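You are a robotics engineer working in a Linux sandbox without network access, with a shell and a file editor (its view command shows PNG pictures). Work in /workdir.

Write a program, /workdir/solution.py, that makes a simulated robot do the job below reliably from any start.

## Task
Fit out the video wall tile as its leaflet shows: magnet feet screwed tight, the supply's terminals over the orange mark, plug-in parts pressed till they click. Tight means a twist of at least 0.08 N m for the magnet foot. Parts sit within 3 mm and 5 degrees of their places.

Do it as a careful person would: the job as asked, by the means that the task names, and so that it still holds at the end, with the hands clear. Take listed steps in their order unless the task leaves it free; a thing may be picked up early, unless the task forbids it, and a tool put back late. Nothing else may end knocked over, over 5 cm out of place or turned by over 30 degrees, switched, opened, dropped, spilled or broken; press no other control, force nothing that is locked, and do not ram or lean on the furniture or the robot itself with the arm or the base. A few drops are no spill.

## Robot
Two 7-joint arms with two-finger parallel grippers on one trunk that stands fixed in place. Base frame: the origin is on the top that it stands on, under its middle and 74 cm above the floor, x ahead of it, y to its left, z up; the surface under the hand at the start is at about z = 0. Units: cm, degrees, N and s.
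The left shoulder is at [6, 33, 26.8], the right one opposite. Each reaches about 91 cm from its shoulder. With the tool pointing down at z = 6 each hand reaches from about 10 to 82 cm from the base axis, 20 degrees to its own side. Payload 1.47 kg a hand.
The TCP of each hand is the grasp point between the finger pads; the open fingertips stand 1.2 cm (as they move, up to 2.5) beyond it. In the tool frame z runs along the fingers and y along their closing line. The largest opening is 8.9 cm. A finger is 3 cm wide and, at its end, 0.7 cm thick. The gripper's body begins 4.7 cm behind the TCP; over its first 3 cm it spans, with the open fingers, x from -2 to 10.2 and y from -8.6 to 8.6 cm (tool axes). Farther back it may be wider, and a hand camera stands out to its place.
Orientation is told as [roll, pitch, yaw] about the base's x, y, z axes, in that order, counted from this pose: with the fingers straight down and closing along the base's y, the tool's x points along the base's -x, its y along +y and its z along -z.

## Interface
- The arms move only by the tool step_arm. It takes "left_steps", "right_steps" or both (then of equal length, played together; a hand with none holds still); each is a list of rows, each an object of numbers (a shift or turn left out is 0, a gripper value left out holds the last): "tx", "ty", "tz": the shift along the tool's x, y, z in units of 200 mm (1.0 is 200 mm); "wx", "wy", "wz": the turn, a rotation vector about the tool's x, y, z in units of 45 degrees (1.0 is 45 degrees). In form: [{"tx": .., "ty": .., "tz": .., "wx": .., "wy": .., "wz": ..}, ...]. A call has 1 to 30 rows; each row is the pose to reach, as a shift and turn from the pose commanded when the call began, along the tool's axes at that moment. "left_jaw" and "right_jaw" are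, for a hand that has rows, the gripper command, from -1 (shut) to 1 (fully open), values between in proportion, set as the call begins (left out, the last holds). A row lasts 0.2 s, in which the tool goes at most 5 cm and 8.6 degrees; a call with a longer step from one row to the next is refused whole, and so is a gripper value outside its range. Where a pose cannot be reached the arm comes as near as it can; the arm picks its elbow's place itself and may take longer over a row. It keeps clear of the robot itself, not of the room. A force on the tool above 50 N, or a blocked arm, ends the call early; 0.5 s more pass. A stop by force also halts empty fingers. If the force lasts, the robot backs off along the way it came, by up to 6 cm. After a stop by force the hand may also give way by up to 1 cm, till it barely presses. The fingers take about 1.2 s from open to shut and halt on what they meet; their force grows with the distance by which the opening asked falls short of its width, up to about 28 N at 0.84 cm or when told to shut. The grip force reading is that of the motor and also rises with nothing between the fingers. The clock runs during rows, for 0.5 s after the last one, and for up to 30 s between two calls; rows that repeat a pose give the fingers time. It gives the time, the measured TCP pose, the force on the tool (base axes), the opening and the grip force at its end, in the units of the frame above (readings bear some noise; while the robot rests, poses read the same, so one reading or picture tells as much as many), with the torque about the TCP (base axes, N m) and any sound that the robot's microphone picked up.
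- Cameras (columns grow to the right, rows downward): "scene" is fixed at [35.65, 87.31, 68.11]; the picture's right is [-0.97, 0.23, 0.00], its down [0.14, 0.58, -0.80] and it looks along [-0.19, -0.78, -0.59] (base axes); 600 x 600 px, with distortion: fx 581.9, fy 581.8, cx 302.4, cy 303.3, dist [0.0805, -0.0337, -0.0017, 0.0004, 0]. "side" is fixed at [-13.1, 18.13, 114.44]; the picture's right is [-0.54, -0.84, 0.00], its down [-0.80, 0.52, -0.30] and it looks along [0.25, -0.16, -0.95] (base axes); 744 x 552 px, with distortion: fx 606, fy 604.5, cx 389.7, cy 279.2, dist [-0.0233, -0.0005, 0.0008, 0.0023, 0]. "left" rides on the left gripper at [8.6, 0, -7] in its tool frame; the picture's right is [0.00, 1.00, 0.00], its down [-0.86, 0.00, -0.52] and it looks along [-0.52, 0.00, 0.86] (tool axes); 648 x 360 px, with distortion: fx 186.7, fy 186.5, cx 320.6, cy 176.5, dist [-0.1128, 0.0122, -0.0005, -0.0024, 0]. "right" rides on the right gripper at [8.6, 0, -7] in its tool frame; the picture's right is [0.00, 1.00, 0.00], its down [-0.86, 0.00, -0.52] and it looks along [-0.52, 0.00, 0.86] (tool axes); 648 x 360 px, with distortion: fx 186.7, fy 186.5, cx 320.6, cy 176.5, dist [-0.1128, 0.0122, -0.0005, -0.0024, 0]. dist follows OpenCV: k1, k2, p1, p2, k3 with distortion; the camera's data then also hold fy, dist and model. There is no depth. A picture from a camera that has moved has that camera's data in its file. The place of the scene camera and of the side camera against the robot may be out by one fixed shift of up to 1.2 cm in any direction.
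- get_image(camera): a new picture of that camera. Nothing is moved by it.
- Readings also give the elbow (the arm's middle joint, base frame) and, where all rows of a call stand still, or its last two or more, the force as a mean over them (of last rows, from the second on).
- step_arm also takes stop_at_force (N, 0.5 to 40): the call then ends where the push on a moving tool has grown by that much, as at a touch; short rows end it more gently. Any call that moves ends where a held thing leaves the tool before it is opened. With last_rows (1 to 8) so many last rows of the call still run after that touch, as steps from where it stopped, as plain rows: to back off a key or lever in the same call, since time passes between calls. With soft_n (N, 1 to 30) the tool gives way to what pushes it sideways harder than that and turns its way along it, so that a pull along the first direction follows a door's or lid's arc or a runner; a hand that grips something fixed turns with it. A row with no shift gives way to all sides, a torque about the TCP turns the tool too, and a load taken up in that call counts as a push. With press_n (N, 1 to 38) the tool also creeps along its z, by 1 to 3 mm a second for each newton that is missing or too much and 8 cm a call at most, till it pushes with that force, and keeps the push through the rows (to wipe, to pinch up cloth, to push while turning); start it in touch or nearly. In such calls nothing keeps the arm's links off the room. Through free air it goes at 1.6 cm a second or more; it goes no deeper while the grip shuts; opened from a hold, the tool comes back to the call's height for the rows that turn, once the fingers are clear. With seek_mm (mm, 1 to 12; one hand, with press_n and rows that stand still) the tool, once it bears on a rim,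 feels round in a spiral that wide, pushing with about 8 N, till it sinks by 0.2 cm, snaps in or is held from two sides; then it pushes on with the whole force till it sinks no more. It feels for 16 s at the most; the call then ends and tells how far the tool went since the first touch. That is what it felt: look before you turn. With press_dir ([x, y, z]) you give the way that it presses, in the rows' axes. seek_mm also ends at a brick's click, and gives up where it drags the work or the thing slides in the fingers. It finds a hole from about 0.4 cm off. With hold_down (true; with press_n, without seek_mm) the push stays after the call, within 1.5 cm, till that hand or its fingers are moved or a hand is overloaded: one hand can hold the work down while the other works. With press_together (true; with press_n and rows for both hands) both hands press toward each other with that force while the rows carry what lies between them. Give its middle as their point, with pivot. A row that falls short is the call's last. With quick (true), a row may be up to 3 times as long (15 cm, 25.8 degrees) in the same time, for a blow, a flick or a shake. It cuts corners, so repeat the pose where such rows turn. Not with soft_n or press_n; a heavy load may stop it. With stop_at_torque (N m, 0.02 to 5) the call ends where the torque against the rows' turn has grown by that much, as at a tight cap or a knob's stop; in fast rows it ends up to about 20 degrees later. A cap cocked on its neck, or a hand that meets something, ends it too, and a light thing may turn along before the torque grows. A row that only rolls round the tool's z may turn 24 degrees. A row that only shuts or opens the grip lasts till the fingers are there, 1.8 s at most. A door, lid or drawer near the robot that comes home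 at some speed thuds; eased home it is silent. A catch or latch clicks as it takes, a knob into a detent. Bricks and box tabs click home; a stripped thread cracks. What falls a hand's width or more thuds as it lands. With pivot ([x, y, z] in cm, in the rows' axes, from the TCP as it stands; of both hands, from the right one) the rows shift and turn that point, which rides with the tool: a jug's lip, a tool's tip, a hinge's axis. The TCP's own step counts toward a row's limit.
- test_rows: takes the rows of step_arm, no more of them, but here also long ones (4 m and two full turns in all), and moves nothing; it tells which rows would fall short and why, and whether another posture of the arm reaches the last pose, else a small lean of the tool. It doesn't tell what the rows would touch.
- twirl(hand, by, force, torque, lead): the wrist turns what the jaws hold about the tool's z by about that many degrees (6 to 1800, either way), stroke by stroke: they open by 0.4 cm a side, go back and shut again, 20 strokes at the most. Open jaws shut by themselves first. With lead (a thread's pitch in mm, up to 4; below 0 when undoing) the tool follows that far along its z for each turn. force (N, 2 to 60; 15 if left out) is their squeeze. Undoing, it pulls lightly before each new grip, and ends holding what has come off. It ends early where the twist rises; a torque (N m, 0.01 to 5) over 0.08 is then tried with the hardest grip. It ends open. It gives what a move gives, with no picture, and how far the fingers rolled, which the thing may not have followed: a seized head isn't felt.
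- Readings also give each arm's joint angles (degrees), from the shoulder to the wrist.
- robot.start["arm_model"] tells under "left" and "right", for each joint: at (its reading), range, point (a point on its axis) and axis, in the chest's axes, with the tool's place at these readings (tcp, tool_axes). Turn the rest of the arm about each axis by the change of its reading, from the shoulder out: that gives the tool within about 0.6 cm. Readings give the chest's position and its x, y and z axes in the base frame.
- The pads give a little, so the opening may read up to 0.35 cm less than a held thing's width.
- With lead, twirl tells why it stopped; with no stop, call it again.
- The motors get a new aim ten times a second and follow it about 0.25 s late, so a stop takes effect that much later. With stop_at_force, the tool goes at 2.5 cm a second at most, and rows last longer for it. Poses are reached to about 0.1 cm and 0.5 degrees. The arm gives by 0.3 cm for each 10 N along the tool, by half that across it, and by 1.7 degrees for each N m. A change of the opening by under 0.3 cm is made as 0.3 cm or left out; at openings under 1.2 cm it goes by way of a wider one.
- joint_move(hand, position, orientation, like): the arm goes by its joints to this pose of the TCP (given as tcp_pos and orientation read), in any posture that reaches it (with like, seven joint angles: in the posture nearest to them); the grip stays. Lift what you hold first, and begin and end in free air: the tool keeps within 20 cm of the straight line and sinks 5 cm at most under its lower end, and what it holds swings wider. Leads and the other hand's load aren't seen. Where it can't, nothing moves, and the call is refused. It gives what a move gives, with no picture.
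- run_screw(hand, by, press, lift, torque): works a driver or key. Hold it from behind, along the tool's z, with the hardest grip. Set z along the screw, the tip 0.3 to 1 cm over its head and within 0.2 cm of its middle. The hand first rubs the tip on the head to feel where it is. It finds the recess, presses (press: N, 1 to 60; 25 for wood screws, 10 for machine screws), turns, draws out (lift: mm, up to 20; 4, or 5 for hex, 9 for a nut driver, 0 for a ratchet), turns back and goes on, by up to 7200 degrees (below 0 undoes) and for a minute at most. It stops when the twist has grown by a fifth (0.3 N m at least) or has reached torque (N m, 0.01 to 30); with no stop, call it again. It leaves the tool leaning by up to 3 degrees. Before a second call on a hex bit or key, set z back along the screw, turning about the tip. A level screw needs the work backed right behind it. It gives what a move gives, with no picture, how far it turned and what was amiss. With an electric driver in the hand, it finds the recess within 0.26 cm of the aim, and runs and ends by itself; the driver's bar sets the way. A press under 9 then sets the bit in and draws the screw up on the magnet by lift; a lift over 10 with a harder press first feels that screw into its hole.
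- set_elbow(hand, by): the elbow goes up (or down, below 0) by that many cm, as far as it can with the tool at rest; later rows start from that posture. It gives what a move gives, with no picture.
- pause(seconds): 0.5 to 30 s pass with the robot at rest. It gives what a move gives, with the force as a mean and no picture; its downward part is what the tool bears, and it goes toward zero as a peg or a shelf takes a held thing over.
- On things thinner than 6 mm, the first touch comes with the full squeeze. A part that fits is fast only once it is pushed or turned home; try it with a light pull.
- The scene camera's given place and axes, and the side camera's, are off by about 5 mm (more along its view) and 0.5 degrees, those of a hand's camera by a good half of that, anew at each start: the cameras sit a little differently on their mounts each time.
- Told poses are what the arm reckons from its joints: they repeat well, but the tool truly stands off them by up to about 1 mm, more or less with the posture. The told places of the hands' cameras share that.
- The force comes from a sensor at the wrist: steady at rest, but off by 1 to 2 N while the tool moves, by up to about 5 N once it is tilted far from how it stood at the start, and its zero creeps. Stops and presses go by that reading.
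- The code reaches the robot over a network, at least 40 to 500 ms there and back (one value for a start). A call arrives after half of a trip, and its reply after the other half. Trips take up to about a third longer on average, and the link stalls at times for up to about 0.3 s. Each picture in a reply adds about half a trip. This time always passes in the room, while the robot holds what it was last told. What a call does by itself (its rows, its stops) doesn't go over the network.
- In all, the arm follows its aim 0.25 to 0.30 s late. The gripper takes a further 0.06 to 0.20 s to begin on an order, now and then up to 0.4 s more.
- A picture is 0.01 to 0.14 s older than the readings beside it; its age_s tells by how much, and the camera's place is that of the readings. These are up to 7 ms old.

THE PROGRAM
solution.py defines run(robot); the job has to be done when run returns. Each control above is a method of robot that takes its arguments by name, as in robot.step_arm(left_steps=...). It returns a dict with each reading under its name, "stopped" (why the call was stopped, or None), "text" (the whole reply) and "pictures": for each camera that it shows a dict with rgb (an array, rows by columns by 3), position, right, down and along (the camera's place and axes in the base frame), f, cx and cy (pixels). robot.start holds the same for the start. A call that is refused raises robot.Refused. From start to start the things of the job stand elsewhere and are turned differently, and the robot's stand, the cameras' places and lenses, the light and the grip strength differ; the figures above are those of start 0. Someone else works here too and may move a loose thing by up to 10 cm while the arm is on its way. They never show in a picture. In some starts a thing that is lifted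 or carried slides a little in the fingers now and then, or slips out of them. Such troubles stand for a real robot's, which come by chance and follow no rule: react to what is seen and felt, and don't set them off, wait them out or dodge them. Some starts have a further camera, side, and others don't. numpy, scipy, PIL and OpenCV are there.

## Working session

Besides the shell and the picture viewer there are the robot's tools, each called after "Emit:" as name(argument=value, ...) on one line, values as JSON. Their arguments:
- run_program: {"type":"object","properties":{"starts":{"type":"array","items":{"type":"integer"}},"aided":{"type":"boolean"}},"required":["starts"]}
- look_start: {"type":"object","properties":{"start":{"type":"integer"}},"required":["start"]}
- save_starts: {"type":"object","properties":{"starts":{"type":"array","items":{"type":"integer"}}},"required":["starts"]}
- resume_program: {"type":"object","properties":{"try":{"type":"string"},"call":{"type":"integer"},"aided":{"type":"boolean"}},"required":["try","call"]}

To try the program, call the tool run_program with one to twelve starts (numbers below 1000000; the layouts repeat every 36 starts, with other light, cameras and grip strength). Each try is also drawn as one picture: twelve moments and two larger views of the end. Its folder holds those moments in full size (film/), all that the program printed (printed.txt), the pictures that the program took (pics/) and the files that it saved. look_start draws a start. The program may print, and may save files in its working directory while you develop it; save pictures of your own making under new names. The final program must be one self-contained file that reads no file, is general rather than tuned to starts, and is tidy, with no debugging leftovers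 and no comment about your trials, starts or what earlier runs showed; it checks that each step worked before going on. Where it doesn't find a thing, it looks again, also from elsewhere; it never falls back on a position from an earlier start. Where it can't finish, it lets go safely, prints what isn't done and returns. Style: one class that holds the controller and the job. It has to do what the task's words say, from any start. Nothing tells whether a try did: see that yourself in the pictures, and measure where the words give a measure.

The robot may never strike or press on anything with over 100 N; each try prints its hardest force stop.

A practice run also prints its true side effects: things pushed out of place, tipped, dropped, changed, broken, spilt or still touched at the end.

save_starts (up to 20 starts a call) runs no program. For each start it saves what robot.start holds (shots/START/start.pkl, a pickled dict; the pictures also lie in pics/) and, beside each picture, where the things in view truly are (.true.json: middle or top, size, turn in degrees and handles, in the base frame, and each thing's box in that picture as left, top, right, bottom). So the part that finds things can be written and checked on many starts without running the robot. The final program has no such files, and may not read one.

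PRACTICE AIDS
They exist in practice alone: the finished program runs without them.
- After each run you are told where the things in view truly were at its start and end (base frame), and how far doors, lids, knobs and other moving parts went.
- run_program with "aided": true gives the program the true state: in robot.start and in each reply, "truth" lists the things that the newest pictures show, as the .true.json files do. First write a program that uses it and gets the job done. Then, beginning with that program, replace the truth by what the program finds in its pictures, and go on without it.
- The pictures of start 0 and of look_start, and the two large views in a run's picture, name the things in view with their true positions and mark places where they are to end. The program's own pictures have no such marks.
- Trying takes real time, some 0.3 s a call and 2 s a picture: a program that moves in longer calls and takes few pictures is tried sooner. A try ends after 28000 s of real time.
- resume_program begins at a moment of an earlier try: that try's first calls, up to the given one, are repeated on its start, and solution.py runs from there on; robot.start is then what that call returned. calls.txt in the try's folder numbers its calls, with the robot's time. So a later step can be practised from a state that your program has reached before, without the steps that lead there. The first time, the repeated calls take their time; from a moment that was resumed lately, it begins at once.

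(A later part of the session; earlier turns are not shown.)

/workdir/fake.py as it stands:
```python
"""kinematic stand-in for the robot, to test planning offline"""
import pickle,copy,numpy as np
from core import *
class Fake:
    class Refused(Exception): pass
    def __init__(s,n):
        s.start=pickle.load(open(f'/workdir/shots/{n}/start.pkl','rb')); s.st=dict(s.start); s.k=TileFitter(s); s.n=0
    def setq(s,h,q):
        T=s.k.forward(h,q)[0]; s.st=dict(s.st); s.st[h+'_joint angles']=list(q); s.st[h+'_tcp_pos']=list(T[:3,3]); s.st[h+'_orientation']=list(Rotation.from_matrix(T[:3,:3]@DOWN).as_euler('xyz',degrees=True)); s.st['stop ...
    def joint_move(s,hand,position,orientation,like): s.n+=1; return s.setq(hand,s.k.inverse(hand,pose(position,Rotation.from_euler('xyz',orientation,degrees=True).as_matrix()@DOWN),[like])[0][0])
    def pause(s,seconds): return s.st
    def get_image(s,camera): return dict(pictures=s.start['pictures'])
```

Emit:
run_program(starts=[241,242,243,244,245,246,247,248,249,250,251,252])

```text
start 241: the program ran to its end; ended at 2444 s after 1267 calls; force stops 0; side effects: none; picture: runs/087_start241/film.png
truly, at the start (base frame, cm): power supply middle [32.9, -34.9, 1.5], turned -10.0 degrees; hub cover middle [44.4, -47.4, 1.5], turned 37.0 degrees; magnet foot middle [54.7, 27.4, 1.2], turned 6.0 degrees; magnet foot middle [32.6, 8.4, 1.2], turned -2.0 degrees; magnet foot middle [17.4, 9.0, 1.2], turned 61.0 degrees; magnet foot middle [30.4, 32.3, 1.2], turned 111.0 degrees; locating pin middle [16.7, 15.7, 0.7], turned -131.0 degrees; locating pin middle [11.5, 16.7, 0.7], turned -74.0 degrees; side lock middle [15.4, -4.9, 0.8], turned -31.0 degrees; side lock middle [48.4, 31.7, 0.8], turned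 7.0 degrees; power inlet middle [48.4, -28.7, 1.4], turned 4.0 degrees; power outlet middle [26.0, -42.2, 1.4], turned -122.0 degrees; carrying handle middle [39.6, 27.5, 0.7], turned -147.0 degrees; hub board middle [16.3, -33.9, 0.9], turned 78.0 degrees; receiving card middle [18.7, -46.0, 0.8], turned -71.0 degrees; narrow led module middle [28.9, 55.0, 6.4], turned -90.0 degrees
truly, at the end (base frame, cm): power supply middle [31.2, -9.0, 3.9], turned -90.0 degrees; hub cover middle [37.9, -9.0, 3.9], turned -90.0 degrees; magnet foot middle [46.6, 1.1, 3.9], turned 50.0 degrees; magnet foot middle [26.4, 1.1, 3.9], turned 79.0 degrees; magnet foot middle [46.6, -19.1, 3.9], turned 129.0 degrees; magnet foot middle [26.4, -19.1, 3.9], turned -114.0 degrees; locating pin middle [47.1, -14.2, 4.1], turned -1.0 degrees; locating pin middle [47.0, -3.8, 4.1], turned 172.0 degrees; side lock middle [36.5, -19.2, 3.7], turned 90.0 degrees; side lock middle [36.5, 1.2, 3.7], turned -90.0 degrees; power inlet middle [26.3, -4.4, 4.0], turned 34.0 degrees; power outlet middle [26.3, -13.6, 4.0], turned -62.0 degrees; carrying handle middle [43.5, -9.0, 4.7], turned 90.0 degrees; hub board middle [37.9, -9.0, 3.4], turned 90.0 degrees; receiving card middle [37.9, -9.0, 4.1], turned 91.0 degrees; narrow led module middle [28.9, 55.0, 6.4], turned -90.0 degrees
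[316 s] magnet foot fitted
[348 s] magnet foot: the fingers did not get hold of it
[552 s] magnet foot fitted
[592 s] magnet foot: it slipped out of the fingers
[602 s] magnet foot: it had to be searched for
[884 s] magnet foot fitted
[1094 s] magnet foot fitted
[1120 s] hub board: the arm cannot come down there
[1286 s] hub board fitted
[1392 s] receiving card fitted
[1426 s] hub cover: it slipped out of the fingers
[1438 s] hub cover: it had to be searched for
[1692 s] hub cover fitted
[1764 s] power supply fitted
[1823 s] power inlet fitted
[1888 s] power outlet fitted
[1982 s] side lock fitted
[2095 s] side lock fitted
[2197 s] locating pin fitted
[2347 s] locating pin fitted
[2437 s] carrying handle fitted
[2444 s] the tile is fitted out

start 242: the program ran to its end; ended at 2123 s after 962 calls; force stops 0; side effects: none; picture: runs/087_start242/film.png
truly, at the start (base frame, cm): power supply middle [28.0, -33.0, 1.5], turned -9.0 degrees; hub cover middle [43.8, -35.8, 1.5], turned -95.0 degrees; magnet foot middle [12.9, 14.2, 1.2], turned 2.0 degrees; magnet foot middle [58.0, 23.4, 1.2], turned -72.0 degrees; magnet foot middle [37.9, 30.1, 1.2], turned 7.0 degrees; magnet foot middle [12.4, -5.4, 1.2], turned -116.0 degrees; locating pin middle [39.0, 7.4, 0.7], turned -107.0 degrees; locating pin middle [15.0, 4.7, 0.7], turned -6.0 degrees; side lock middle [26.8, 6.6, 0.8], turned -97.0 degrees; side lock middle [45.0, 7.3, 0.8], turned -69.0 degrees; power inlet middle [29.4, -45.7, 1.4], turned 109.0 degrees; power outlet middle [33.8, -51.7, 1.4], turned 92.0 degrees; carrying handle middle [47.1, 18.0, 2.6], turned -90.0 degrees; hub board middle [18.4, -51.0, 0.9], turned -79.0 degrees; receiving card middle [56.3, -36.8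, 0.8], turned -87.0 degrees; lock holder middle [43.5, 18.0, 0.7], turned -90.0 degrees
truly, at the end (base frame, cm): power supply middle [31.2, -9.0, 3.9], turned -90.0 degrees; hub cover middle [37.9, -9.1, 3.9], turned -90.0 degrees; magnet foot middle [46.6, 1.1, 3.9], turned -35.0 degrees; magnet foot middle [26.4, 1.1, 3.9], turned -165.0 degrees; magnet foot middle [46.5, -19.1, 3.9], turned 89.0 degrees; magnet foot middle [26.3, -19.1, 3.9], turned -123.0 degrees; locating pin middle [47.0, -3.8, 4.2], turned 157.0 degrees; locating pin middle [47.0, -14.2, 4.1], turned -174.0 degrees; side lock middle [36.5, 1.2, 3.7], turned -90.0 degrees; side lock middle [36.4, -19.2, 3.7], turned 90.0 degrees; power inlet middle [26.2, -4.4, 4.0], turned 17.0 degrees; power outlet middle [26.2, -13.6, 4.0], turned 167.0 degrees; carrying handle middle [43.4, -9.0, 4.7], turned -90.0 degrees; hub board middle [37.8, -9.0, 3.4], turned -90.0 degrees; receiving card middle [37.8, -9.0, 4.1], turned 90.0 degrees; narrow led module middle [28.9, 55.0, 6.4], turned -90.0 degrees
[328 s] magnet foot fitted
[552 s] magnet foot fitted
[782 s] magnet foot fitted
[1024 s] magnet foot fitted
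[1106 s] hub board fitted
[1175 s] receiving card fitted
[1255 s] hub cover fitted
[1353 s] power supply fitted
[1436 s] power inlet fitted
[1507 s] power outlet fitted
[1621 s] side lock fitted
[1789 s] side lock fitted
[1897 s] locating pin fitted
[2048 s] locating pin fitted
[2117 s] carrying handle fitted
[2123 s] the tile is fitted out

start 243: the program ran to its end; ended at 2532 s after 1447 calls; force stops 0; side effects: none; picture: runs/087_start243/film.png
truly, at the start (base frame, cm): power supply middle [11.2, -17.3, 1.5], turned -103.0 degrees; hub cover middle [38.4, -38.3, 1.5], turned 93.0 degrees; magnet foot middle [16.4, -5.5, 1.2], turned 20.0 degrees; magnet foot middle [23.1, 18.6, 1.2], turned 104.0 degrees; magnet foot middle [46.8, 17.4, 1.2], turned 169.0 degrees; magnet foot middle [6.7, 23.0, 1.2], turned 113.0 degrees; locating pin middle [25.6, 36.7, 0.6], turned 92.0 degrees; locating pin middle [16.4, 0.6, 0.7], turned 153.0 degrees; side lock middle [16.8, 13.9, 0.8], turned -79.0 degrees; side lock middle [16.9, 34.7, 0.8], turned -131.0 degrees; power inlet middle [46.5, -24.9, 1.4], turned 136.0 degrees; power outlet middle [21.4, -23.4, 1.4], turned -65.0 degrees; carrying handle middle [35.7, 23.9, 2.1], turned -89.0 degrees; hub board middle [34.9, -22.2, 0.9], turned -59.0 degrees; receiving card middle [54.8, -38.9, 0.8], turned 154.0 degrees; tile leaflet middle [62.4, 1.0, 13.3], turned -90.0 degrees
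truly, at the end (base frame, cm): power supply middle [31.2, 1.1, 3.9], turned -90.0 degrees; hub cover middle [37.9, 1.0, 3.9], turned -90.0 degrees; magnet foot middle [46.6, 11.1, 3.9], turned -94.0 degrees; magnet foot middle [26.4, 11.1, 3.9], turned -127.0 degrees; magnet foot middle [26.3, -9.1, 3.9], turned 79.0 degrees; magnet foot middle [46.5, -9.1, 3.9], turned 156.0 degrees; locating pin middle [47.0, -4.2, 4.1], turned -169.0 degrees; locating pin middle [47.0, 6.2, 4.1], turned 82.0 degrees; side lock middle [36.5, 11.2, 3.7], turned -90.0 degrees; side lock middle [36.4, -9.2, 3.7], turned 90.0 degrees; power inlet middle [26.3, 5.6, 4.0], turned 13.0 degrees; power outlet middle [26.2, -3.6, 4.0], turned -80.0 degrees; carrying handle middle [43.5, 1.0, 4.7], turned -90.0 degrees; hub board middle [37.9, 1.0, 3.4], turned -90.0 degrees; narrow led module middle [28.9, 65.0, 6.4], turned -90.0 degrees; narrow led module middle [34.3, 65.0, 6.4], turned -90.0 degrees
[295 s] magnet foot fitted
[500 s] magnet foot fitted
[619 s] magnet foot: it does not go into its socket
[694 s] magnet foot: it slipped out of the fingers
[774 s] magnet foot: it had to be searched for
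[1074 s] magnet foot fitted
[1285 s] magnet foot fitted
[1376 s] hub board fitted
[1472 s] receiving card fitted
[1543 s] hub cover fitted
[1629 s] power supply fitted
[1704 s] power inlet fitted
[1765 s] power outlet fitted
[1922 s] side lock fitted
[1955 s] side lock: the arm cannot come down there
[2117 s] side lock fitted
[2180 s] locating pin: it slipped out of the fingers
[2187 s] locating pin: it had to be searched for
[2312 s] locating pin fitted
[2322 s] locating pin: it is not where it was thought to be
[2472 s] locating pin fitted
[2527 s] carrying handle fitted
[2532 s] the tile is fitted out

start 244: the program ran to its end; ended at 3261 s after 1211 calls; force stops 0; side effects: none; picture: runs/087_start244/film.png
truly, at the start (base frame, cm): power supply middle [21.7, -36.8, 1.5], turned 31.0 degrees; hub cover middle [37.4, -29.6, 1.5], turned 149.0 degrees; magnet foot middle [35.6, 38.7, 1.2], turned 138.0 degrees; magnet foot middle [20.0, 37.9, 1.2], turned -69.0 degrees; magnet foot middle [51.5, 24.2, 1.2], turned -18.0 degrees; magnet foot middle [43.5, 11.5, 1.2], turned 110.0 degrees; locating pin middle [38.5, 14.0, 0.7], turned -95.0 degrees; locating pin middle [29.8, 15.8, 0.7], turned -121.0 degrees; side lock middle [11.6, 4.5, 0.8], turned -33.0 degrees; side lock middle [-0.4, 21.0, 0.8], turned 32.0 degrees; power inlet middle [19.1, -46.7, 1.4], turned -92.0 degrees; power outlet middle [48.9, -29.7, 1.4], turned 83.0 degrees; carrying handle middle [7.7, 16.4, 0.7], turned -83.0 degrees; hub board middle [12.8, -9.3, 0.9], turned -91.0 degrees; receiving card middle [43.1, -45.2, 0.8], turned 85.0 degrees; narrow led module middle [40.1, 60.0, 6.4], turned -90.0 degrees
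truly, at the end (base frame, cm): power supply middle [52.0, 34.0, 1.5], turned 135.0 degrees; hub cover middle [37.4, -29.6, 1.5], turned 149.0 degrees; magnet foot middle [26.2, 42.6, 1.2], turned 103.0 degrees; magnet foot middle [41.6, 6.1, 3.9], turned 133.0 degrees; magnet foot middle [21.3, -14.1, 3.9], turned -142.0 degrees; magnet foot middle [41.5, -14.1, 3.9], turned 125.0 degrees; locating pin middle [38.5, 14.0, 0.7], turned -95.0 degrees; locating pin middle [29.8, 15.8, 0.7], turned -121.0 degrees; side lock middle [11.6, 4.5, 0.8], turned -33.0 degrees; side lock middle [-0.4, 21.0, 0.8], turned 32.0 degrees; power inlet middle [26.4, -26.4, 1.4], turned 178.0 degrees; power outlet middle [48.9, -29.7, 1.4], turned 83.0 degrees; carrying handle middle [7.7, 16.4, 0.7], turned -83.0 degrees; hub board middle [12.8, -9.3, 0.9], turned -91.0 degrees; receiving card middle [43.1, -45.2, 0.8], turned 85.0 degrees; narrow led module middle [23.9, 60.0, 6.4], turned -90.0 degrees
63 s] magnet foot: it is not where it was thought to be
[1596 s] magnet foot: it is not where it was thought to be
[1611 s] magnet foot: it is not where it was thought to be
[1673 s] magnet foot: it had to be searched for
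[1769 s] magnet foot: the fingers did not get hold of it
[1869 s] magnet foot: the fingers had no room to take it
[1879 s] magnet foot: it is not where it was thought to be
[1899 s] magnet foot: it is not where it was thought to be
[1920 s] magnet foot: it is not where it was thought to be
[2011 s] magnet foot: it had to be searched for
[2040 s] magnet foot: it is not where it was thought to be
[2058 s] magnet foot: it is not where it was thought to be
[2076 s] magnet foot: it is not where it was thought to be
[2093 s] magnet foot: it is not where it was thought to be
[2116 s] magnet foot: it is not where it was thought to be
[2178 s] magnet foot: it had to be searched for
[2228 s] magnet foot: it is not where it was thought to be
[2250 s] magnet foot: it is not where it was thought to be
[2279 s] magnet foot: it is not where it was thought to be
[2314 s] magnet foot: it is not where it was thought to be
[2343 s] magnet foot: it is not where it was thought to be
[2436 s] magnet foot: it had to be searched for
[2501 s] magnet foot: the fingers did not get hold of it
[2523 s] magnet foot: it is not where it was thought to be
[2546 s] magnet foot: it is not where it was thought to be
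[2566 s] magnet foot: it is not where it was thought to be
[2650 s] magnet foot: it is not where it was thought to be
[2706 s] magnet foot: it had to be searched for
[2754 s] magnet foot: it is not where it was thought to be
[2776 s] magnet foot: it is not where it was thought to be
[2796 s] magnet foot: it is not where it was thought to be
[2832 s] magnet foot: it is not where it was thought to be
[2880 s] magnet foot: it is not where it was thought to be
[2976 s] magnet foot: it had to be searched for
[3035 s] magnet foot: the fingers did not get hold of it
[3095 s] magnet foot: the fingers did not get hold of it
[3107 s] magnet foot: it is not where it was thought to be
[3130 s] magnet foot: it is not where it was thought to be
[3157 s] magnet foot: it is not where it was thought to be
[3226 s] magnet foot: it had to be searched for
[3226 s] gave up on the magnet foot
[3261 s] not fitted: magnet foot (1), hub board (1), receiving card (1), hub cover (1), power supply (1), power inlet (1), power outlet (1), side lock (2), locating pin (2), carrying handle (1)

start 245: the program ran to its end; ended at 2635 s after 1284 calls; force stops 0; side effects: none; picture: runs/087_start245/film.png
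truly, at the start (base frame, cm): power supply middle [7.5, -62.8, 1.5], turned 17.0 degrees; hub cover middle [53.9, -80.7, 1.5], turned -161.0 degrees; magnet foot middle [18.1, -43.3, 1.2], turned 179.0 degrees; magnet foot middle [35.7, -12.5, 1.2], turned -101.0 degrees; magnet foot middle [31.4, -32.2, 1.0], turned -171.0 degrees; magnet foot middle [11.6, -18.8, 1.2], turned -158.0 degrees; locating pin middle [16.2, -49.2, 0.7], turned -99.0 degrees; locating pin middle [30.7, -7.0, 0.7], turned 76.0 degrees; side lock middle [47.1, -7.3, 0.8], turned -118.0 degrees; side lock middle [39.7, -26.6, 1.6], turned -81.0 degrees; power inlet middle [41.5, -93.4, 1.4], turned -27.0 degrees; power outlet middle [23.0, -68.6, 1.4], turned 17.0 degrees; carrying handle middle [56.9, -16.2, 0.7], turned -123.0 degrees; hub board middle [30.0, -85.3, 0.9], turned -154.0 degrees; receiving card middle [35.4, -71.4, 0.8], turned -69.0 degrees; narrow led module middle [45.1, 15.0, 6.4], turned -90.0 degrees
truly, at the end (base frame, cm): power supply middle [31.2, -48.9, 3.9], turned -90.0 degrees; hub cover middle [37.8, -48.9, 3.9], turned 90.0 degrees; magnet foot middle [46.6, -59.1, 3.9], turned -6.0 degrees; magnet foot middle [46.6, -38.9, 3.9], turned -122.0 degrees; magnet foot middle [26.4, -38.9, 3.9], turned -20.0 degrees; magnet foot middle [26.4, -59.1, 3.9], turned -51.0 degrees; locating pin middle [47.0, -54.1, 4.1], turned -165.0 degrees; locating pin middle [47.1, -43.7, 4.1], turned -177.0 degrees; side lock middle [36.5, -38.8, 3.7], turned 90.0 degrees; side lock middle [36.5, -59.2, 3.7], turned -90.0 degrees; power inlet middle [26.3, -44.4, 4.0], turned 124.0 degrees; power outlet middle [26.3, -53.6, 4.0], turned -177.0 degrees; carrying handle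 middle [43.5, -49.0, 4.7], turned 90.0 degrees; hub board middle [37.8, -48.9, 3.4], turned -90.0 degrees; receiving card middle [37.8, -49.0, 4.0], turned -90.0 degrees; corner post middle [37.3, 52.0, 7.5], turned -90.0 degrees
[146 s] magnet foot: it slipped out of the fingers
[153 s] magnet foot: it had to be searched for
[465 s] magnet foot fitted
[692 s] magnet foot fitted
[916 s] magnet foot fitted
[1271 s] magnet foot fitted
[1364 s] hub board fitted
[1427 s] receiving card fitted
[1514 s] hub cover fitted
[1594 s] power supply fitted
[1666 s] power inlet fitted
[1728 s] power outlet fitted
[1926 s] side lock fitted
[1972 s] side lock: it slipped out of the fingers
[1988 s] side lock: it had to be searched for
[2086 s] side lock fitted
[2185 s] locating pin fitted
[2382 s] locating pin fitted
[2442 s] carrying handle: it slipped out of the fingers
[2459 s] carrying handle: it had to be searched for
[2632 s] carrying handle fitted
[2635 s] the tile is fitted out

start 246: the program ran to its end; ended at 2994 s after 1658 calls; force stops 0; side effects: none; picture: runs/087_start246/film.png
truly, at the start (base frame, cm): power supply middle [30.4, -65.3, 1.5], turned 157.0 degrees; hub cover middle [18.5, -79.7, 1.5], turned -56.0 degrees; magnet foot middle [21.3, -1.0, 1.2], turned 77.0 degrees; magnet foot middle [43.2, -21.9, 1.2], turned -150.0 degrees; magnet foot middle [36.9, -1.0, 1.2], turned 136.0 degrees; magnet foot middle [19.2, -26.6, 1.2], turned 66.0 degrees; locating pin middle [38.0, -22.5, 0.7], turned -17.0 degrees; locating pin middle [18.9, -35.8, 0.7], turned 79.0 degrees; side lock middle [11.2, -19.4, 0.8], turned -51.0 degrees; side lock middle [60.1, -13.2, 0.8], turned 62.0 degrees; power inlet middle [46.4, -57.4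, 1.4], turned 60.0 degrees; power outlet middle [37.5, -56.0, 1.4], turned -128.0 degrees; carrying handle middle [46.2, -1.2, 0.7], turned 8.0 degrees; hub board middle [4.2, -51.0, 0.9], turned -63.0 degrees; receiving card middle [45.2, -65.0, 0.8], turned -40.0 degrees; lock holder middle [43.5, -12.0, 0.7], turned -90.0 degrees
truly, at the end (base frame, cm): power supply middle [31.2, -38.9, 3.9], turned -90.0 degrees; hub cover middle [37.9, -38.9, 3.9], turned -90.0 degrees; magnet foot middle [46.5, -28.9, 3.9], turned 17.0 degrees; magnet foot middle [26.3, -28.9, 3.9], turned 39.0 degrees; magnet foot middle [46.5, -49.1, 3.9], turned 111.0 degrees; magnet foot middle [26.3, -49.1, 3.9], turned 81.0 degrees; locating pin middle [47.0, -33.8, 4.1], turned 0.0 degrees; locating pin middle [47.0, -44.2, 4.1], turned 158.0 degrees; side lock middle [36.4, -49.2, 3.7], turned -90.0 degrees; side lock middle [36.4, -28.8, 3.7], turned 90.0 degrees; power inlet middle [26.2, -34.4, 4.0], turned -153.0 degrees; power outlet middle [26.2, -43.6, 4.0], turned 172.0 degrees; carrying handle middle [43.4, -39.0, 4.7], turned 90.0 degrees; receiving card middle [37.8, -39.0, 4.1], turned -90.0 degrees; post holder middle [40.5, 62.0, 1.4], turned -90.0 degrees; pillar base middle [34.0, 44.0, 2.1], turned -90.0 degrees
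[293 s] magnet foot fitted
[510 s] magnet foot fitted
[719 s] magnet foot fitted
[947 s] magnet foot fitted
[1056 s] hub board fitted
[1110 s] receiving card fitted
[1138 s] hub cover: it slipped out of the fingers
[1143 s] hub cover: it had to be searched for
[1181 s] hub cover: it slipped out of the fingers
[1188 s] hub cover: it had to be searched for
[1195 s] hub cover: it is not where it was thought to be
[1233 s] hub cover: it had to be searched for
[1388 s] hub cover: it slipped out of the fingers
[1404 s] hub cover: it had to be searched for
[1778 s] hub cover: it does not meet its socket
[1919 s] hub cover: the hands cannot meet
[1928 s] hub cover: it slipped out of the fingers
[1941 s] hub cover: it had to be searched for
[2190 s] hub cover fitted
[2258 s] power supply fitted
[2312 s] power inlet fitted
[2367 s] power outlet fitted
[2477 s] side lock fitted
[2526 s] side lock: it slipped out of the fingers
[2540 s] side lock: it had to be searched for
[2637 s] side lock fitted
[2734 s] locating pin fitted
[2899 s] locating pin fitted
[2989 s] carrying handle fitted
[2994 s] the tile is fitted out

start 247: the program ran to its end; ended at 2547 s after 1481 calls; force stops 0; side effects: none; picture: runs/087_start247/film.png
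truly, at the start (base frame, cm): power supply middle [25.1, -50.9, 1.5], turned 21.0 degrees; hub cover middle [31.3, -27.9, 1.5], turned -2.0 degrees; magnet foot middle [18.0, 2.1, 1.2], turned -66.0 degrees; magnet foot middle [20.6, 8.0, 1.2], turned -107.0 degrees; magnet foot middle [12.0, 21.5, 1.2], turned 46.0 degrees; magnet foot middle [32.8, 7.7, 1.2], turned -157.0 degrees; locating pin middle [12.9, -4.7, 0.7], turned 158.0 degrees; locating pin middle [28.3, 7.4, 0.7], turned -168.0 degrees; side lock middle [55.3, 25.8, 0.8], turned 29.0 degrees; side lock middle [18.1, -5.2, 0.8], turned 8.0 degrees; power inlet middle [62.2, -47.3, 1.4], turned -146.0 degrees; power outlet middle [42.1, -42.4, 1.4], turned 12.0 degrees; carrying handle middle [10.3, 7.3, 0.7], turned -65.0 degrees; hub board middle [16.1, -25.5, 0.9], turned -87.0 degrees; receiving card middle [21.0, -36.5, 0.8], turned -1.0 degrees; tile leaflet middle [62.6, -10.7, 13.3], turned -89.0 degrees
truly, at the end (base frame, cm): power supply middle [31.2, -9.0, 3.9], turned -90.0 degrees; hub cover middle [37.9, -8.9, 3.9], turned 90.0 degrees; magnet foot middle [46.6, 1.1, 3.9], turned -92.0 degrees; magnet foot middle [26.4, -19.1, 3.9], turned -121.0 degrees; magnet foot middle [26.4, 1.1, 3.9], turned 156.0 degrees; magnet foot middle [46.6, -19.1, 3.9], turned -149.0 degrees; locating pin middle [47.1, -3.7, 4.1], turned 6.0 degrees; locating pin middle [47.1, -14.1, 4.1], turned 144.0 degrees; side lock middle [36.5, -19.2, 3.7], turned 90.0 degrees; side lock middle [36.5, 1.2, 3.7], turned -90.0 degrees; power inlet middle [26.3, -4.4, 4.0], turned -20.0 degrees; power outlet middle [26.3, -13.6, 4.0], turned 117.0 degrees; carrying handle middle [43.5, -9.0, 4.7], turned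 90.0 degrees; hub board middle [37.9, -9.0, 3.4], turned -90.0 degrees; receiving card middle [37.9, -9.0, 4.1], turned -89.0 degrees; narrow led module middle [28.9, 55.0, 6.4], turned -90.0 degrees
[297 s] magnet foot fitted
[380 s] magnet foot: it has slid in the fingers
[476 s] magnet foot: it does not go into its socket
[565 s] magnet foot: it does not go into its socket
[658 s] magnet foot: it does not go into its socket
[678 s] magnet foot: it slipped out of the fingers
[699 s] magnet foot: it had to be searched for
[952 s] magnet foot fitted
[1206 s] magnet foot fitted
[1417 s] magnet foot fitted
[1507 s] hub board fitted
[1600 s] receiving card fitted
[1677 s] hub cover fitted
[1762 s] power supply fitted
[1798 s] power inlet: it slipped out of the fingers
[1802 s] power inlet: it had to be searched for
[1862 s] power inlet fitted
[1920 s] power outlet fitted
[2077 s] side lock fitted
[2178 s] side lock fitted
[2238 s] locating pin: it slipped out of the fingers
[2245 s] locating pin: it had to be searched for
[2347 s] locating pin fitted
[2439 s] locating pin fitted
[2539 s] carrying handle fitted
[2546 s] the tile is fitted out

start 248: the program ran to its end; ended at 2422 s after 1271 calls; force stops 0; side effects: none; picture: runs/087_start248/film.png
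truly, at the start (base frame, cm): power supply middle [25.1, -35.8, 1.5], turned -87.0 degrees; hub cover middle [52.5, -55.7, 1.5], turned 166.0 degrees; magnet foot middle [22.6, 37.4, 1.2], turned -39.0 degrees; magnet foot middle [13.8, 10.3, 1.2], turned 4.0 degrees; magnet foot middle [56.6, 19.1, 1.2], turned -150.0 degrees; magnet foot middle [13.4, -2.3, 1.2], turned 168.0 degrees; locating pin middle [19.7, -11.8, 0.7], turned 97.0 degrees; locating pin middle [33.0, 6.9, 0.7], turned 65.0 degrees; side lock middle [42.5, 9.2, 0.8], turned 85.0 degrees; side lock middle [9.4, 16.3, 0.8], turned 123.0 degrees; power inlet middle [41.9, -51.2, 1.4], turned 3.0 degrees; power outlet middle [17.5, -22.9, 1.4], turned 8.0 degrees; carrying handle middle [43.6, 34.9, 0.7], turned -177.0 degrees; hub board middle [34.3, -39.6, 0.9], turned -87.0 degrees; receiving card middle [16.5, -48.0, 0.8], turned 1.0 degrees; video wall tile middle [36.5, -9.0, 2.2], turned -90.0 degrees
truly, at the end (base frame, cm): power supply middle [31.2, -9.0, 3.9], turned -90.0 degrees; hub cover middle [37.9, -9.1, 3.9], turned -90.0 degrees; magnet foot middle [26.4, -19.1, 3.9], turned -52.0 degrees; magnet foot middle [46.6, -19.1, 3.9], turned 177.0 degrees; magnet foot middle [26.4, 1.1, 3.9], turned 168.0 degrees; magnet foot middle [46.6, 1.1, 3.9], turned -158.0 degrees; locating pin middle [47.0, -14.2, 4.1], turned 171.0 degrees; locating pin middle [47.1, -3.8, 4.1], turned -149.0 degrees; side lock middle [36.5, -19.2, 3.7], turned -90.0 degrees; side lock middle [36.5, 1.2, 3.7], turned -90.0 degrees; power inlet middle [26.3, -4.4, 4.0], turned 153.0 degrees; power outlet middle [26.3, -13.6, 4.0], turned 5.0 degrees; carrying handle middle [43.5, -9.0, 4.7], turned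 90.0 degrees; hub board middle [37.9, -9.0, 3.4], turned -90.0 degrees; receiving card middle [37.9, -9.0, 4.1], turned 90.0 degrees; narrow led module middle [28.9, 55.0, 6.4], turned -90.0 degrees
[294 s] magnet foot fitted
[324 s] magnet foot: it is no longer where it was
[563 s] magnet foot fitted
[596 s] magnet foot: it is no longer where it was
[618 s] magnet foot: it is no longer where it was
[842 s] magnet foot fitted
[876 s] magnet foot: it is no longer where it was
[916 s] magnet foot: it is no longer where it was
[1236 s] magnet foot fitted
[1294 s] hub board fitted
[1407 s] receiving card fitted
[1484 s] hub cover fitted
[1572 s] power supply fitted
[1646 s] power inlet fitted
[1718 s] power outlet fitted
[1866 s] side lock fitted
[2047 s] side lock fitted
[2187 s] locating pin fitted
[2317 s] locating pin fitted
[2417 s] carrying handle fitted
[2422 s] the tile is fitted out

start 249: the program ran to its end; ended at 4633 s after 2004 calls; force stops 1, the hardest at 50 N; side effects: none; picture: runs/087_start249/film.png
truly, at the start (base frame, cm): power supply middle [20.5, -33.0, 1.5], turned -83.0 degrees; hub cover middle [36.0, -25.1, 1.5], turned -171.0 degrees; magnet foot middle [16.7, 38.4, 1.2], turned 125.0 degrees; magnet foot middle [12.3, 22.9, 1.2], turned -110.0 degrees; magnet foot middle [45.8, 39.7, 1.2], turned 94.0 degrees; magnet foot middle [14.6, 6.4, 1.2], turned -93.0 degrees; locating pin middle [17.3, 15.1, 0.7], turned 0.0 degrees; locating pin middle [13.8, -2.9, 0.7], turned 130.0 degrees; side lock middle [18.4, 30.6, 0.8], turned -167.0 degrees; side lock middle [31.2, 42.2, 0.8], turned 60.0 degrees; power inlet middle [32.1, -39.1, 1.4], turned 111.0 degrees; power outlet middle [43.5, -37.0, 1.4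], turned 91.0 degrees; carrying handle middle [48.8, 21.0, 0.7], turned 53.0 degrees; hub board middle [56.2, -36.6, 0.9], turned -171.0 degrees; receiving card middle [53.4, -46.3, 0.8], turned 162.0 degrees; tile leaflet middle [62.4, 1.0, 13.3], turned -90.0 degrees
truly, at the end (base frame, cm): power supply middle [31.2, 1.0, 3.9], turned -90.0 degrees; hub cover middle [37.9, 1.0, 3.9], turned 90.0 degrees; magnet foot middle [46.6, -9.1, 3.9], turned 167.0 degrees; magnet foot middle [26.4, 11.1, 3.9], turned 18.0 degrees; magnet foot middle [26.4, -9.1, 3.9], turned -111.0 degrees; magnet foot middle [46.6, 11.1, 3.9], turned 20.0 degrees; locating pin middle [47.0, -4.2, 4.1], turned -171.0 degrees; locating pin middle [47.1, 6.2, 4.2], turned -170.0 degrees; side lock middle [36.5, -9.2, 3.7], turned -90.0 degrees; side lock middle [36.5, 11.2, 3.7], turned -90.0 degrees; power inlet middle [26.3, 5.6, 4.0], turned -114.0 degrees; power outlet middle [26.3, -3.6, 4.0], turned 69.0 degrees; carrying handle middle [43.5, 1.0, 4.7], turned -90.0 degrees; hub board middle [37.9, 1.0, 3.4], turned -90.0 degrees; receiving card middle [37.9, 1.0, 4.1], turned -90.0 degrees; narrow led module middle [28.9, 65.0, 6.4], turned -90.0 degrees
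] carrying handle: it is not where it was thought to be
[3189 s] carrying handle: it is not where it was thought to be
[3218 s] carrying handle: it had to be searched for
[3229 s] carrying handle: it is not where it was thought to be
[3249 s] carrying handle: it is not where it was thought to be
[3265 s] carrying handle: it is not where it was thought to be
[3283 s] carrying handle: it is not where it was thought to be
[3308 s] carrying handle: it is not where it was thought to be
[3359 s] carrying handle: it had to be searched for
[3382 s] carrying handle: it is not where it was thought to be
[3411 s] carrying handle: it is not where it was thought to be
[3431 s] carrying handle: it is not where it was thought to be
[3444 s] carrying handle: it is not where it was thought to be
[3461 s] carrying handle: it is not where it was thought to be
[3571 s] carrying handle: it had to be searched for
[3582 s] carrying handle: it is not where it was thought to be
[3600 s] carrying handle: it is not where it was thought to be
[3628 s] carrying handle: it is not where it was thought to be
[3664 s] carrying handle: it is not where it was thought to be
[3688 s] carrying handle: it is not where it was thought to be
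[3750 s] carrying handle: it had to be searched for
[3784 s] carrying handle: it is not where it was thought to be
[3805 s] carrying handle: it is not where it was thought to be
[3824 s] carrying handle: it is not where it was thought to be
[3846 s] carrying handle: it is not where it was thought to be
[3875 s] carrying handle: it is not where it was thought to be
[3996 s] carrying handle: it had to be searched for
[4007 s] carrying handle: it is not where it was thought to be
[4036 s] carrying handle: it is not where it was thought to be
[4065 s] carrying handle: it is not where it was thought to be
[4089 s] carrying handle: it is not where it was thought to be
[4121 s] carrying handle: it is not where it was thought to be
[4188 s] carrying handle: it had to be searched for
[4225 s] carrying handle: it is not where it was thought to be
[4258 s] carrying handle: it is not where it was thought to be
[4280 s] carrying handle: it is not where it was thought to be
[4295 s] carrying handle: it is not where it was thought to be
[4316 s] carrying handle: it is not where it was thought to be
[4428 s] carrying handle: it had to be searched for
[4439 s] carrying handle: it is not where it was thought to be
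[4626 s] carrying handle fitted
[4633 s] the tile is fitted out

start 250: the program ran to its end; ended at 3233 s after 1707 calls; force stops 0; side effects: none; picture: runs/087_start250/film.png
truly, at the start (base frame, cm): power supply middle [16.7, -47.1, 1.5], turned -94.0 degrees; hub cover middle [40.4, -31.4, 1.5], turned 175.0 degrees; magnet foot middle [36.2, 7.3, 1.2], turned -87.0 degrees; magnet foot middle [52.7, 21.2, 1.2], turned 95.0 degrees; magnet foot middle [37.1, 33.3, 1.2], turned 160.0 degrees; magnet foot middle [9.9, 7.1, 1.2], turned 150.0 degrees; locating pin middle [8.8, 18.2, 0.7], turned -7.0 degrees; locating pin middle [35.5, 16.6, 0.7], turned 46.0 degrees; side lock middle [44.8, 29.7, 0.8], turned 149.0 degrees; side lock middle [18.4, -0.3, 0.8], turned 138.0 degrees; power inlet middle [13.6, -20.3, 1.4], turned 125.0 degrees; power outlet middle [26.1, -40.1, 1.4], turned -124.0 degrees; carrying handle middle [24.8, 32.0, 0.7], turned 180.0 degrees; hub board middle [37.3, -47.2, 0.9], turned 40.0 degrees; receiving card middle [51.5, -52.3, 0.8], turned -65.0 degrees; tile leaflet middle [62.4, -9.0, 13.3], turned -90.0 degrees
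truly, at the end (base frame, cm): power supply middle [31.2, -9.1, 3.9], turned -90.0 degrees; hub cover middle [37.9, -9.1, 3.9], turned -90.0 degrees; magnet foot middle [46.5, -19.2, 3.9], turned -58.0 degrees; magnet foot middle [26.3, -19.2, 3.9], turned -120.0 degrees; magnet foot middle [26.3, 1.0, 3.9], turned -176.0 degrees; magnet foot middle [46.5, 1.0, 3.9], turned 173.0 degrees; locating pin middle [47.0, -14.3, 4.1], turned -169.0 degrees; locating pin middle [47.0, -3.9, 4.1], turned -166.0 degrees; side lock middle [36.4, 1.1, 3.7], turned 90.0 degrees; side lock middle [36.4, -19.3, 3.7], turned 90.0 degrees; power inlet middle [26.2, -4.5, 4.0], turned -71.0 degrees; power outlet middle [26.2, -13.7, 4.0], turned -63.0 degrees; carrying handle middle [43.4, -9.1, 4.7], turned 90.0 degrees; hub board middle [37.8, -9.1, 3.4], turned -90.0 degrees; narrow led module middle [28.9, 55.0, 6.4], turned -90.0 degrees; narrow led module middle [34.3, 55.0, 6.4], turned -90.0 degrees
[291 s] magnet foot fitted
[511 s] magnet foot fitted
[736 s] magnet foot fitted
[959 s] magnet foot fitted
[1000 s] hub board: it slipped out of the fingers
[1090 s] hub board: it had to be searched for
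[1099 s] hub board: it is not where it was thought to be
[1156 s] hub board: it had to be searched for
[1189 s] hub board: it is not where it was thought to be
[1300 s] hub board: it had to be searched for
[1310 s] hub board: it is not where it was thought to be
[1324 s] hub board: it is not where it was thought to be
[1339 s] hub board: it is not where it was thought to be
[1354 s] hub board: it is not where it was thought to be
[1407 s] hub board: it had to be searched for
[1534 s] hub board: it had to be searched for
[1544 s] hub board: it is not where it was thought to be
[1559 s] hub board: it is not where it was thought to be
[1578 s] hub board: it is not where it was thought to be
[1590 s] hub board: it is not where it was thought to be
[1603 s] hub board: it is not where it was thought to be
[1645 s] hub board: it had to be searched for
[1674 s] hub board: it is not where it was thought to be
[1686 s] hub board: it is not where it was thought to be
[1701 s] hub board: it is not where it was thought to be
[1714 s] hub board: it is not where it was thought to be
[1824 s] hub board: it had to be searched for
[1868 s] hub board: it had to be searched for
[1904 s] hub board: it is not where it was thought to be
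[1922 s] hub board: it is not where it was thought to be
[1996 s] hub board: the fingers had no room to take it
[2006 s] hub board: it is not where it was thought to be
[2154 s] hub board fitted
[2222 s] receiving card fitted
[2329 s] hub cover: it had to be searched for
[2337 s] hub cover: it is not where it was thought to be
[2412 s] hub cover fitted
[2500 s] power supply fitted
[2573 s] power inlet fitted
[2646 s] power outlet fitted
[2745 s] side lock fitted
[2842 s] side lock fitted
[2956 s] locating pin fitted
[3132 s] locating pin fitted
[3226 s] carrying handle fitted
[3233 s] the tile is fitted out

start 251: the program ran to its end; ended at 2661 s after 1296 calls; force stops 0; side effects: none; picture: runs/087_start251/film.png
truly, at the start (base frame, cm): power supply middle [24.2, -41.0, 1.5], turned -153.0 degrees; hub cover middle [47.2, -50.9, 1.5], turned 94.0 degrees; magnet foot middle [14.1, -3.5, 1.2], turned -25.0 degrees; magnet foot middle [40.7, -2.6, 1.2], turned 19.0 degrees; magnet foot middle [45.8, -2.8, 1.2], turned 131.0 degrees; magnet foot middle [17.2, 9.0, 1.2], turned -60.0 degrees; locating pin middle [14.8, 18.7, 0.7], turned -179.0 degrees; locating pin middle [33.4, 19.9, 0.7], turned 115.0 degrees; side lock middle [40.8, 11.2, 1.6], turned -90.0 degrees; side lock middle [58.1, 11.8, 0.8], turned 115.0 degrees; power inlet middle [11.8, -46.5, 1.4], turned -110.0 degrees; power outlet middle [37.7, -52.1, 1.4], turned -80.0 degrees; carrying handle middle [46.9, 19.7, 0.7], turned 166.0 degrees; hub board middle [33.8, -65.7, 0.9], turned -165.0 degrees; receiving card middle [38.2, -40.3, 0.8], turned 62.0 degrees; video wall tile middle [36.5, -19.0, 2.2], turned -90.0 degrees
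truly, at the end (base frame, cm): power supply middle [31.3, -18.9, 3.9], turned -90.0 degrees; hub cover middle [37.9, -18.9, 3.9], turned -90.0 degrees; magnet foot middle [26.4, -29.1, 3.9], turned -31.0 degrees; magnet foot middle [26.4, -8.9, 3.9], turned 131.0 degrees; magnet foot middle [46.6, -8.9, 3.9], turned 80.0 degrees; magnet foot middle [46.6, -29.1, 3.9], turned -5.0 degrees; locating pin middle [47.1, -13.9, 4.1], turned -169.0 degrees; locating pin middle [47.1, -24.2, 4.1], turned 32.0 degrees; side lock middle [36.5, -8.8, 3.7], turned -90.0 degrees; side lock middle [36.5, -29.2, 3.7], turned -90.0 degrees; power inlet middle [26.3, -14.4, 4.0], turned 12.0 degrees; power outlet middle [26.3, -23.6, 4.0], turned 71.0 degrees; carrying handle middle [43.5, -19.0, 4.7], turned 90.0 degrees; hub board middle [37.9, -19.0, 3.4], turned -90.0 degrees; receiving card middle [37.9, -19.0, 4.1], turned -90.0 degrees; narrow led module middle [28.9, 45.0, 6.4], turned -90.0 degrees
[326 s] magnet foot fitted
[565 s] magnet foot fitted
[790 s] magnet foot fitted
[1014 s] magnet foot fitted
[1052 s] hub board: it slipped out of the fingers
[1057 s] hub board: it had to be searched for
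[1134 s] hub board fitted
[1309 s] receiving card fitted
[1393 s] hub cover fitted
[1593 s] power supply fitted
[1672 s] power inlet fitted
[1818 s] power outlet fitted
[2038 s] side lock fitted
[2174 s] side lock fitted
[2379 s] locating pin fitted
[2536 s] locating pin fitted
[2652 s] carrying handle fitted
[2661 s] the tile is fitted out

start 252: the program ran to its end; ended at 2294 s after 1234 calls; force stops 0; side effects: none; picture: runs/087_start252/film.png
truly, at the start (base frame, cm): power supply middle [3.6, -16.5, 1.5], turned 55.0 degrees; hub cover middle [27.8, -31.1, 1.5], turned -95.0 degrees; magnet foot middle [54.5, 21.3, 1.2], turned -119.0 degrees; magnet foot middle [8.3, 16.2, 1.2], turned -174.0 degrees; magnet foot middle [29.8, 23.0, 1.2], turned -123.0 degrees; magnet foot middle [13.2, 16.2, 1.2], turned -156.0 degrees; locating pin middle [17.2, 34.8, 0.7], turned 54.0 degrees; locating pin middle [10.6, 24.3, 0.7], turned -157.0 degrees; side lock middle [45.9, 33.7, 0.8], turned -79.0 degrees; side lock middle [13.2, 1.1, 0.8], turned -3.0 degrees; power inlet middle [39.2, -37.2, 1.4], turned -96.0 degrees; power outlet middle [40.0, -26.7, 1.4], turned 93.0 degrees; carrying handle middle [34.1, 34.1, 0.7], turned -15.0 degrees; hub board middle [60.4, -36.9, 0.9], turned -52.0 degrees; receiving card middle [38.5, -48.6, 0.8], turned 37.0 degrees; tile leaflet middle [57.1, -3.9, 13.3], turned -90.0 degrees
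truly, at the end (base frame, cm): power supply middle [26.2, -3.9, 3.9], turned -90.0 degrees; hub cover middle [32.9, -4.0, 3.9], turned -90.0 degrees; magnet foot middle [21.3, -14.1, 3.9], turned 38.0 degrees; magnet foot middle [41.5, -14.1, 3.9], turned 77.0 degrees; magnet foot middle [41.6, 6.1, 3.9], turned 158.0 degrees; magnet foot middle [21.4, 6.1, 3.9], turned -164.0 degrees; locating pin middle [42.1, -9.2, 4.1], turned -32.0 degrees; locating pin middle [42.0, 1.2, 4.1], turned -165.0 degrees; side lock middle [31.5, 6.2, 3.7], turned 90.0 degrees; side lock middle [31.4, -14.2, 3.7], turned 90.0 degrees; power inlet middle [21.3, 0.6, 4.0], turned -125.0 degrees; power outlet middle [21.3, -8.6, 4.0], turned 93.0 degrees; carrying handle middle [38.5, -4.0, 4.7], turned -90.0 degrees; hub board middle [32.9, -4.0, 3.4], turned -90.0 degrees; receiving card middle [32.9, -4.0, 4.1], turned 90.0 degrees; narrow led module middle [23.9, 60.0, 6.4], turned -90.0 degrees
[296 s] magnet foot fitted
[499 s] magnet foot fitted
[765 s] magnet foot fitted
[1007 s] magnet foot fitted
[1097 s] hub board fitted
[1159 s] receiving card fitted
[1250 s] hub cover fitted
[1327 s] power supply fitted
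[1393 s] power inlet fitted
[1453 s] power outlet fitted
[1547 s] side lock fitted
[1784 s] side lock: it does not go into its socket
[1863 s] side lock fitted
[2008 s] locating pin fitted
[2179 s] locating pin fitted
[2287 s] carrying handle fitted
[2294 s] the tile is fitted out
```

```bash
cd /workdir; cp solution.py solution_safe3.py; cat runs/087_start244/printed.txt | head -70; echo; cat cl.py; cat t99.py; cat t91.py
```

```text
[130 s] magnet foot: it slipped out of the fingers
[219 s] magnet foot: it had to be searched for
[236 s] magnet foot: it is not where it was thought to be
[478 s] magnet foot fitted
[714 s] magnet foot fitted
[948 s] magnet foot fitted
[962 s] magnet foot: it is not where it was thought to be
[979 s] magnet foot: it is not where it was thought to be
[1001 s] magnet foot: it is not where it was thought to be
[1015 s] magnet foot: it is not where it was thought to be
[1031 s] magnet foot: it is not where it was thought to be
[1115 s] magnet foot: it had to be searched for
[1134 s] magnet foot: it is not where it was thought to be
[1150 s] magnet foot: it is not where it was thought to be
[1165 s] magnet foot: it is not where it was thought to be
[1180 s] magnet foot: it is not where it was thought to be
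[1194 s] magnet foot: it is not where it was thought to be
[1246 s] magnet foot: it had to be searched for
[1309 s] magnet foot: it is not where it was thought to be
[1341 s] magnet foot: it is not where it was thought to be
[1364 s] magnet foot: it is not where it was thought to be
[1390 s] magnet foot: it is not where it was thought to be
[1408 s] magnet foot: it is not where it was thought to be
[1492 s] magnet foot: it had to be searched for
[1511 s] magnet foot: it is not where it was thought to be
[1532 s] magnet foot: it is not where it was thought to be
[1563 s] magnet foot: it is not where it was thought to be
[1596 s] magnet foot: it is not where it was thought to be
[1611 s] magnet foot: it is not where it was thought to be
[1673 s] magnet foot: it had to be searched for
[1769 s] magnet foot: the fingers did not get hold of it
[1869 s] magnet foot: the fingers had no room to take it
[1879 s] magnet foot: it is not where it was thought to be
[1899 s] magnet foot: it is not where it was thought to be
[1920 s] magnet foot: it is not where it was thought to be
[2011 s] magnet foot: it had to be searched for
[2040 s] magnet foot: it is not where it was thought to be
[2058 s] magnet foot: it is not where it was thought to be
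[2076 s] magnet foot: it is not where it was thought to be
[2093 s] magnet foot: it is not where it was thought to be
[2116 s] magnet foot: it is not where it was thought to be
[2178 s] magnet foot: it had to be searched for
[2228 s] magnet foot: it is not where it was thought to be
[2250 s] magnet foot: it is not where it was thought to be
[2279 s] magnet foot: it is not where it was thought to be
[2314 s] magnet foot: it is not where it was thought to be
[2343 s] magnet foot: it is not where it was thought to be
[2436 s] magnet foot: it had to be searched for
[2501 s] magnet foot: the fingers did not get hold of it
[2523 s] magnet foot: it is not where it was thought to be
[2546 s] magnet foot: it is not where it was thought to be
[2566 s] magnet foot: it is not where it was thought to be
[2650 s] magnet foot: it is not where it was thought to be
[2706 s] magnet foot: it had to be searched for
[2754 s] magnet foot: it is not where it was thought to be
[2776 s] magnet foot: it is not where it was thought to be
[2796 s] magnet foot: it is not where it was thought to be
[2832 s] magnet foot: it is not where it was thought to be
[2880 s] magnet foot: it is not where it was thought to be
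[2976 s] magnet foot: it had to be searched for
[3035 s] magnet foot: the fingers did not get hold of it
[3095 s] magnet foot: the fingers did not get hold of it
[3107 s] magnet foot: it is not where it was thought to be
[3130 s] magnet foot: it is not where it was thought to be
[3157 s] magnet foot: it is not where it was thought to be
[3226 s] magnet foot: it had to be searched for
[3226 s] gave up on the magnet foot
[3261 s] not fitted: magnet foot (1), hub board (1), receiving card (1), hub cover (1), power supply (1), power inlet (1), power outlet (1), side lock (2), locating pin (2), carrying handle (1)

"""pictures of a clean run, with their times"""
import json,glob,numpy as np,cv2
def pics(run):
    T=[(int(l.split()[0]),float(l.split()[1])) for l in open(f'/workdir/runs/{run}/calls.txt') if 'get_image' in l]
    F=sorted([f for f in glob.glob(f'/workdir/runs/{run}/pics/*.json') if not f.split('/')[-1].startswith('000_')],key=lambda f:int(f.split('/')[-1].split('_')[0]))
    assert len(T)==len(F),(len(T),len(F))
    return [dict(json.load(open(f)),t=t,call=n,file=f[:-4]+'png',cam=f.split('_')[-1][:-5]) for (n,t),f in zip(T,F)]
import sys
from cl import *
def show(run,pt,t0,t1,dmax,n=8,half=55):
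    pt=np.array(pt,float); out=[]
    for p in pics(run):
        if not t0<=p['t']<=t1: continue
        d=pt-p['position']; c=np.array([d@p['right'],d@p['down'],d@p['along']])
        if c[2]<1 or abs(c[0]/c[2])>1.3 or not -0.9<c[1]/c[2]<0.5 or np.linalg.norm(d)>dmax: continue
        u=cv2.projectPoints(c[None],np.zeros(3),np.zeros(3),np.array([[p['f'],0,p['cx']],[0,p['fy'],p['cy']],[0,0,1]]),np.array(p['dist']))[0][0,0]
        im=cv2.imread(p['file']); x,y=int(np.clip(u[0]-half,0,648-2*half)),int(np.clip(u[1]-half,0,360-2*half))
        o=cv2.resize(im[y:y+2*half,x:x+2*half],(200,200),interpolation=cv2.INTER_CUBIC); cv2.putText(o,f"{p['t']:.0f} d{np.linalg.norm(d):.0f}",(3,14),0,.5,(0,0,255),1); out.append(o)
    out=[out[int(i)] for i in np.linspace(0,len(out)-1,min(n,len(out)))]
    return np.hstack(out+[out[0]*0]*(n-len(out)))
if __name__=='__main__':
    cv2.imwrite('v/a.png',np.vstack([show('084_start216',(34.1,34.1,.7),0,2450,36,7),show('084_start218',(39.5,31.7,.8),0,2400,36,7),show('084_start218',(18.9,21.6,.8),0,2400,36,7)]))
    for run,a,b in(('084_start216',2098,2450),('084_start218',1900,2400)):
        for p in pics(run):
            al=np.array(p['along']); c=np.array(p['position']); r=al-0.36*np.array(p['down']); hit=c-r*(c[2]-1)/r[2]
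            if a<p['t']<b and c[2]<26: print(int(p['t']),p['cam'][0],np.int32(hit[:2]),end='; ')
        print()
from vt import *
from fake import Fake
from cl import pics
def setup(run='084_start221',n=221):
    P=pics(run); k=TileFitter(Fake(n%36)); k.note=lambda *a:0
    def tool(p): return pose(p['position'],Rotation.from_matrix(np.array([p['right'],p['down'],p['along']]).T).as_matrix())@inv(MOUNT)
    def rgb(p): return cv2.GaussianBlur(np.float32(cv2.imread(p['file'])[...,::-1]),(0,0),.5)
    for h in HANDS:
        Q=[p for p in P[2:] if p['cam']==h]; p=Q[0]
        k.cameras[h].optics=dict(focal=np.array([p['f'],p['fy']]),centre=np.array([p['cx'],p['cy']]),lens=p['dist'],size=np.array([648,360]))
        for p in Q[:8] if h=='left' else Q[:3]: k.calibrate(h,rgb(p))
    def view(i):
        p=P[i]; h=p['cam']; T=tool(p); v=Record(hand=h,tool=T,camera=T@k.cameras[h].mount,screens=[(gripper_shape(OPEN),T)],balls=np.zeros((0,4)),**k.cameras[h].optics)
        v.rgb=rgb(p); v.tones=k.develop(h,v.rgb); return v
    k.tile,s=align(TILE,flat(36.5,-19,0,0),[view(3)],(1,1,0,0,0,6),reaches=(8,6,4,3,2,1.5)); k.leaflet=k.tile@pose((15.9,0,0))
    return k,view
if __name__=='__main__':
    k,view=setup(); print(vec(k.tile)); made=PARTS[0]; k.upset=[made.name]
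    k.fitted=[Record(kind=made,body=made.body,seat=s,place=k.tile@s) for s in made.seats if np.linalg.norm((k.tile@s)[:2,3]-(46.6,-29.1))>1]
    ims=[]
    for pair in ((45,46),(71,72),(73,74),(109,110)):
        V=[view(i) for i in pair]
        finds=k.detect_parts([(V[0],np.array([45.5,-24,4]))],30,made)
        print(pair,[(f.kind.name[:6],made.rests.index(f.rest) if any(f.rest is r for r in made.rests) else 'f',middle(f),round(f.like,2)) for f in finds if np.linalg.norm(middle(f)[:2]-(45.5,-24))<8 and f.kind is made])
        for ri,rest in enumerate(k.rests_of(made)[:2]):
            part=Record(kind=made,rest=rest,body=rest.body,place=flat(45.5,-24,2.4,0)@rest.pose,like=1)
            t=time.time(); f=k.measure(part,V); print('  ',ri,round(f.score,2),[f.rest is r for r in k.rests_of(made)].index(True),f.tilted,carry(f.place,FOOT.middle),f.place[:3,2],round(time.time()-t,1))
        # brute force
        best=[]
        for yaw in range(0,360,30):
            for tilt in (110,125,140,155):
                R=rot('z',yaw)@rot('y',tilt); T=pose(np.array([45.5,-24,4.1])-R@FOOT.middle,R)
                for body in (FOOT,LYING_FOOT):
                    T2,s=align(body,T,V,(.4,.4,.4,10,10,0),R,(7,5,3,2,1.5)); l=np.mean([likeness(v,body,T2,k.ground_things()) for v in V]); best.append((s+l,s,l,body is FOOT,T2))
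        best.sort(key=lambda b:-b[0])
        for b in best[:3]: print('   brute',np.round(b[:4],2),carry(b[4],FOOT.middle),b[4][:3,2])
        for v in V: v.rgb=np.uint8(v.rgb); ims.append(overlay(v,FOOT,best[0][4],350,half=28))
    cv2.imwrite('v/a.png',np.vstack([np.hstack(ims[:4]),np.hstack(ims[4:])]))
```

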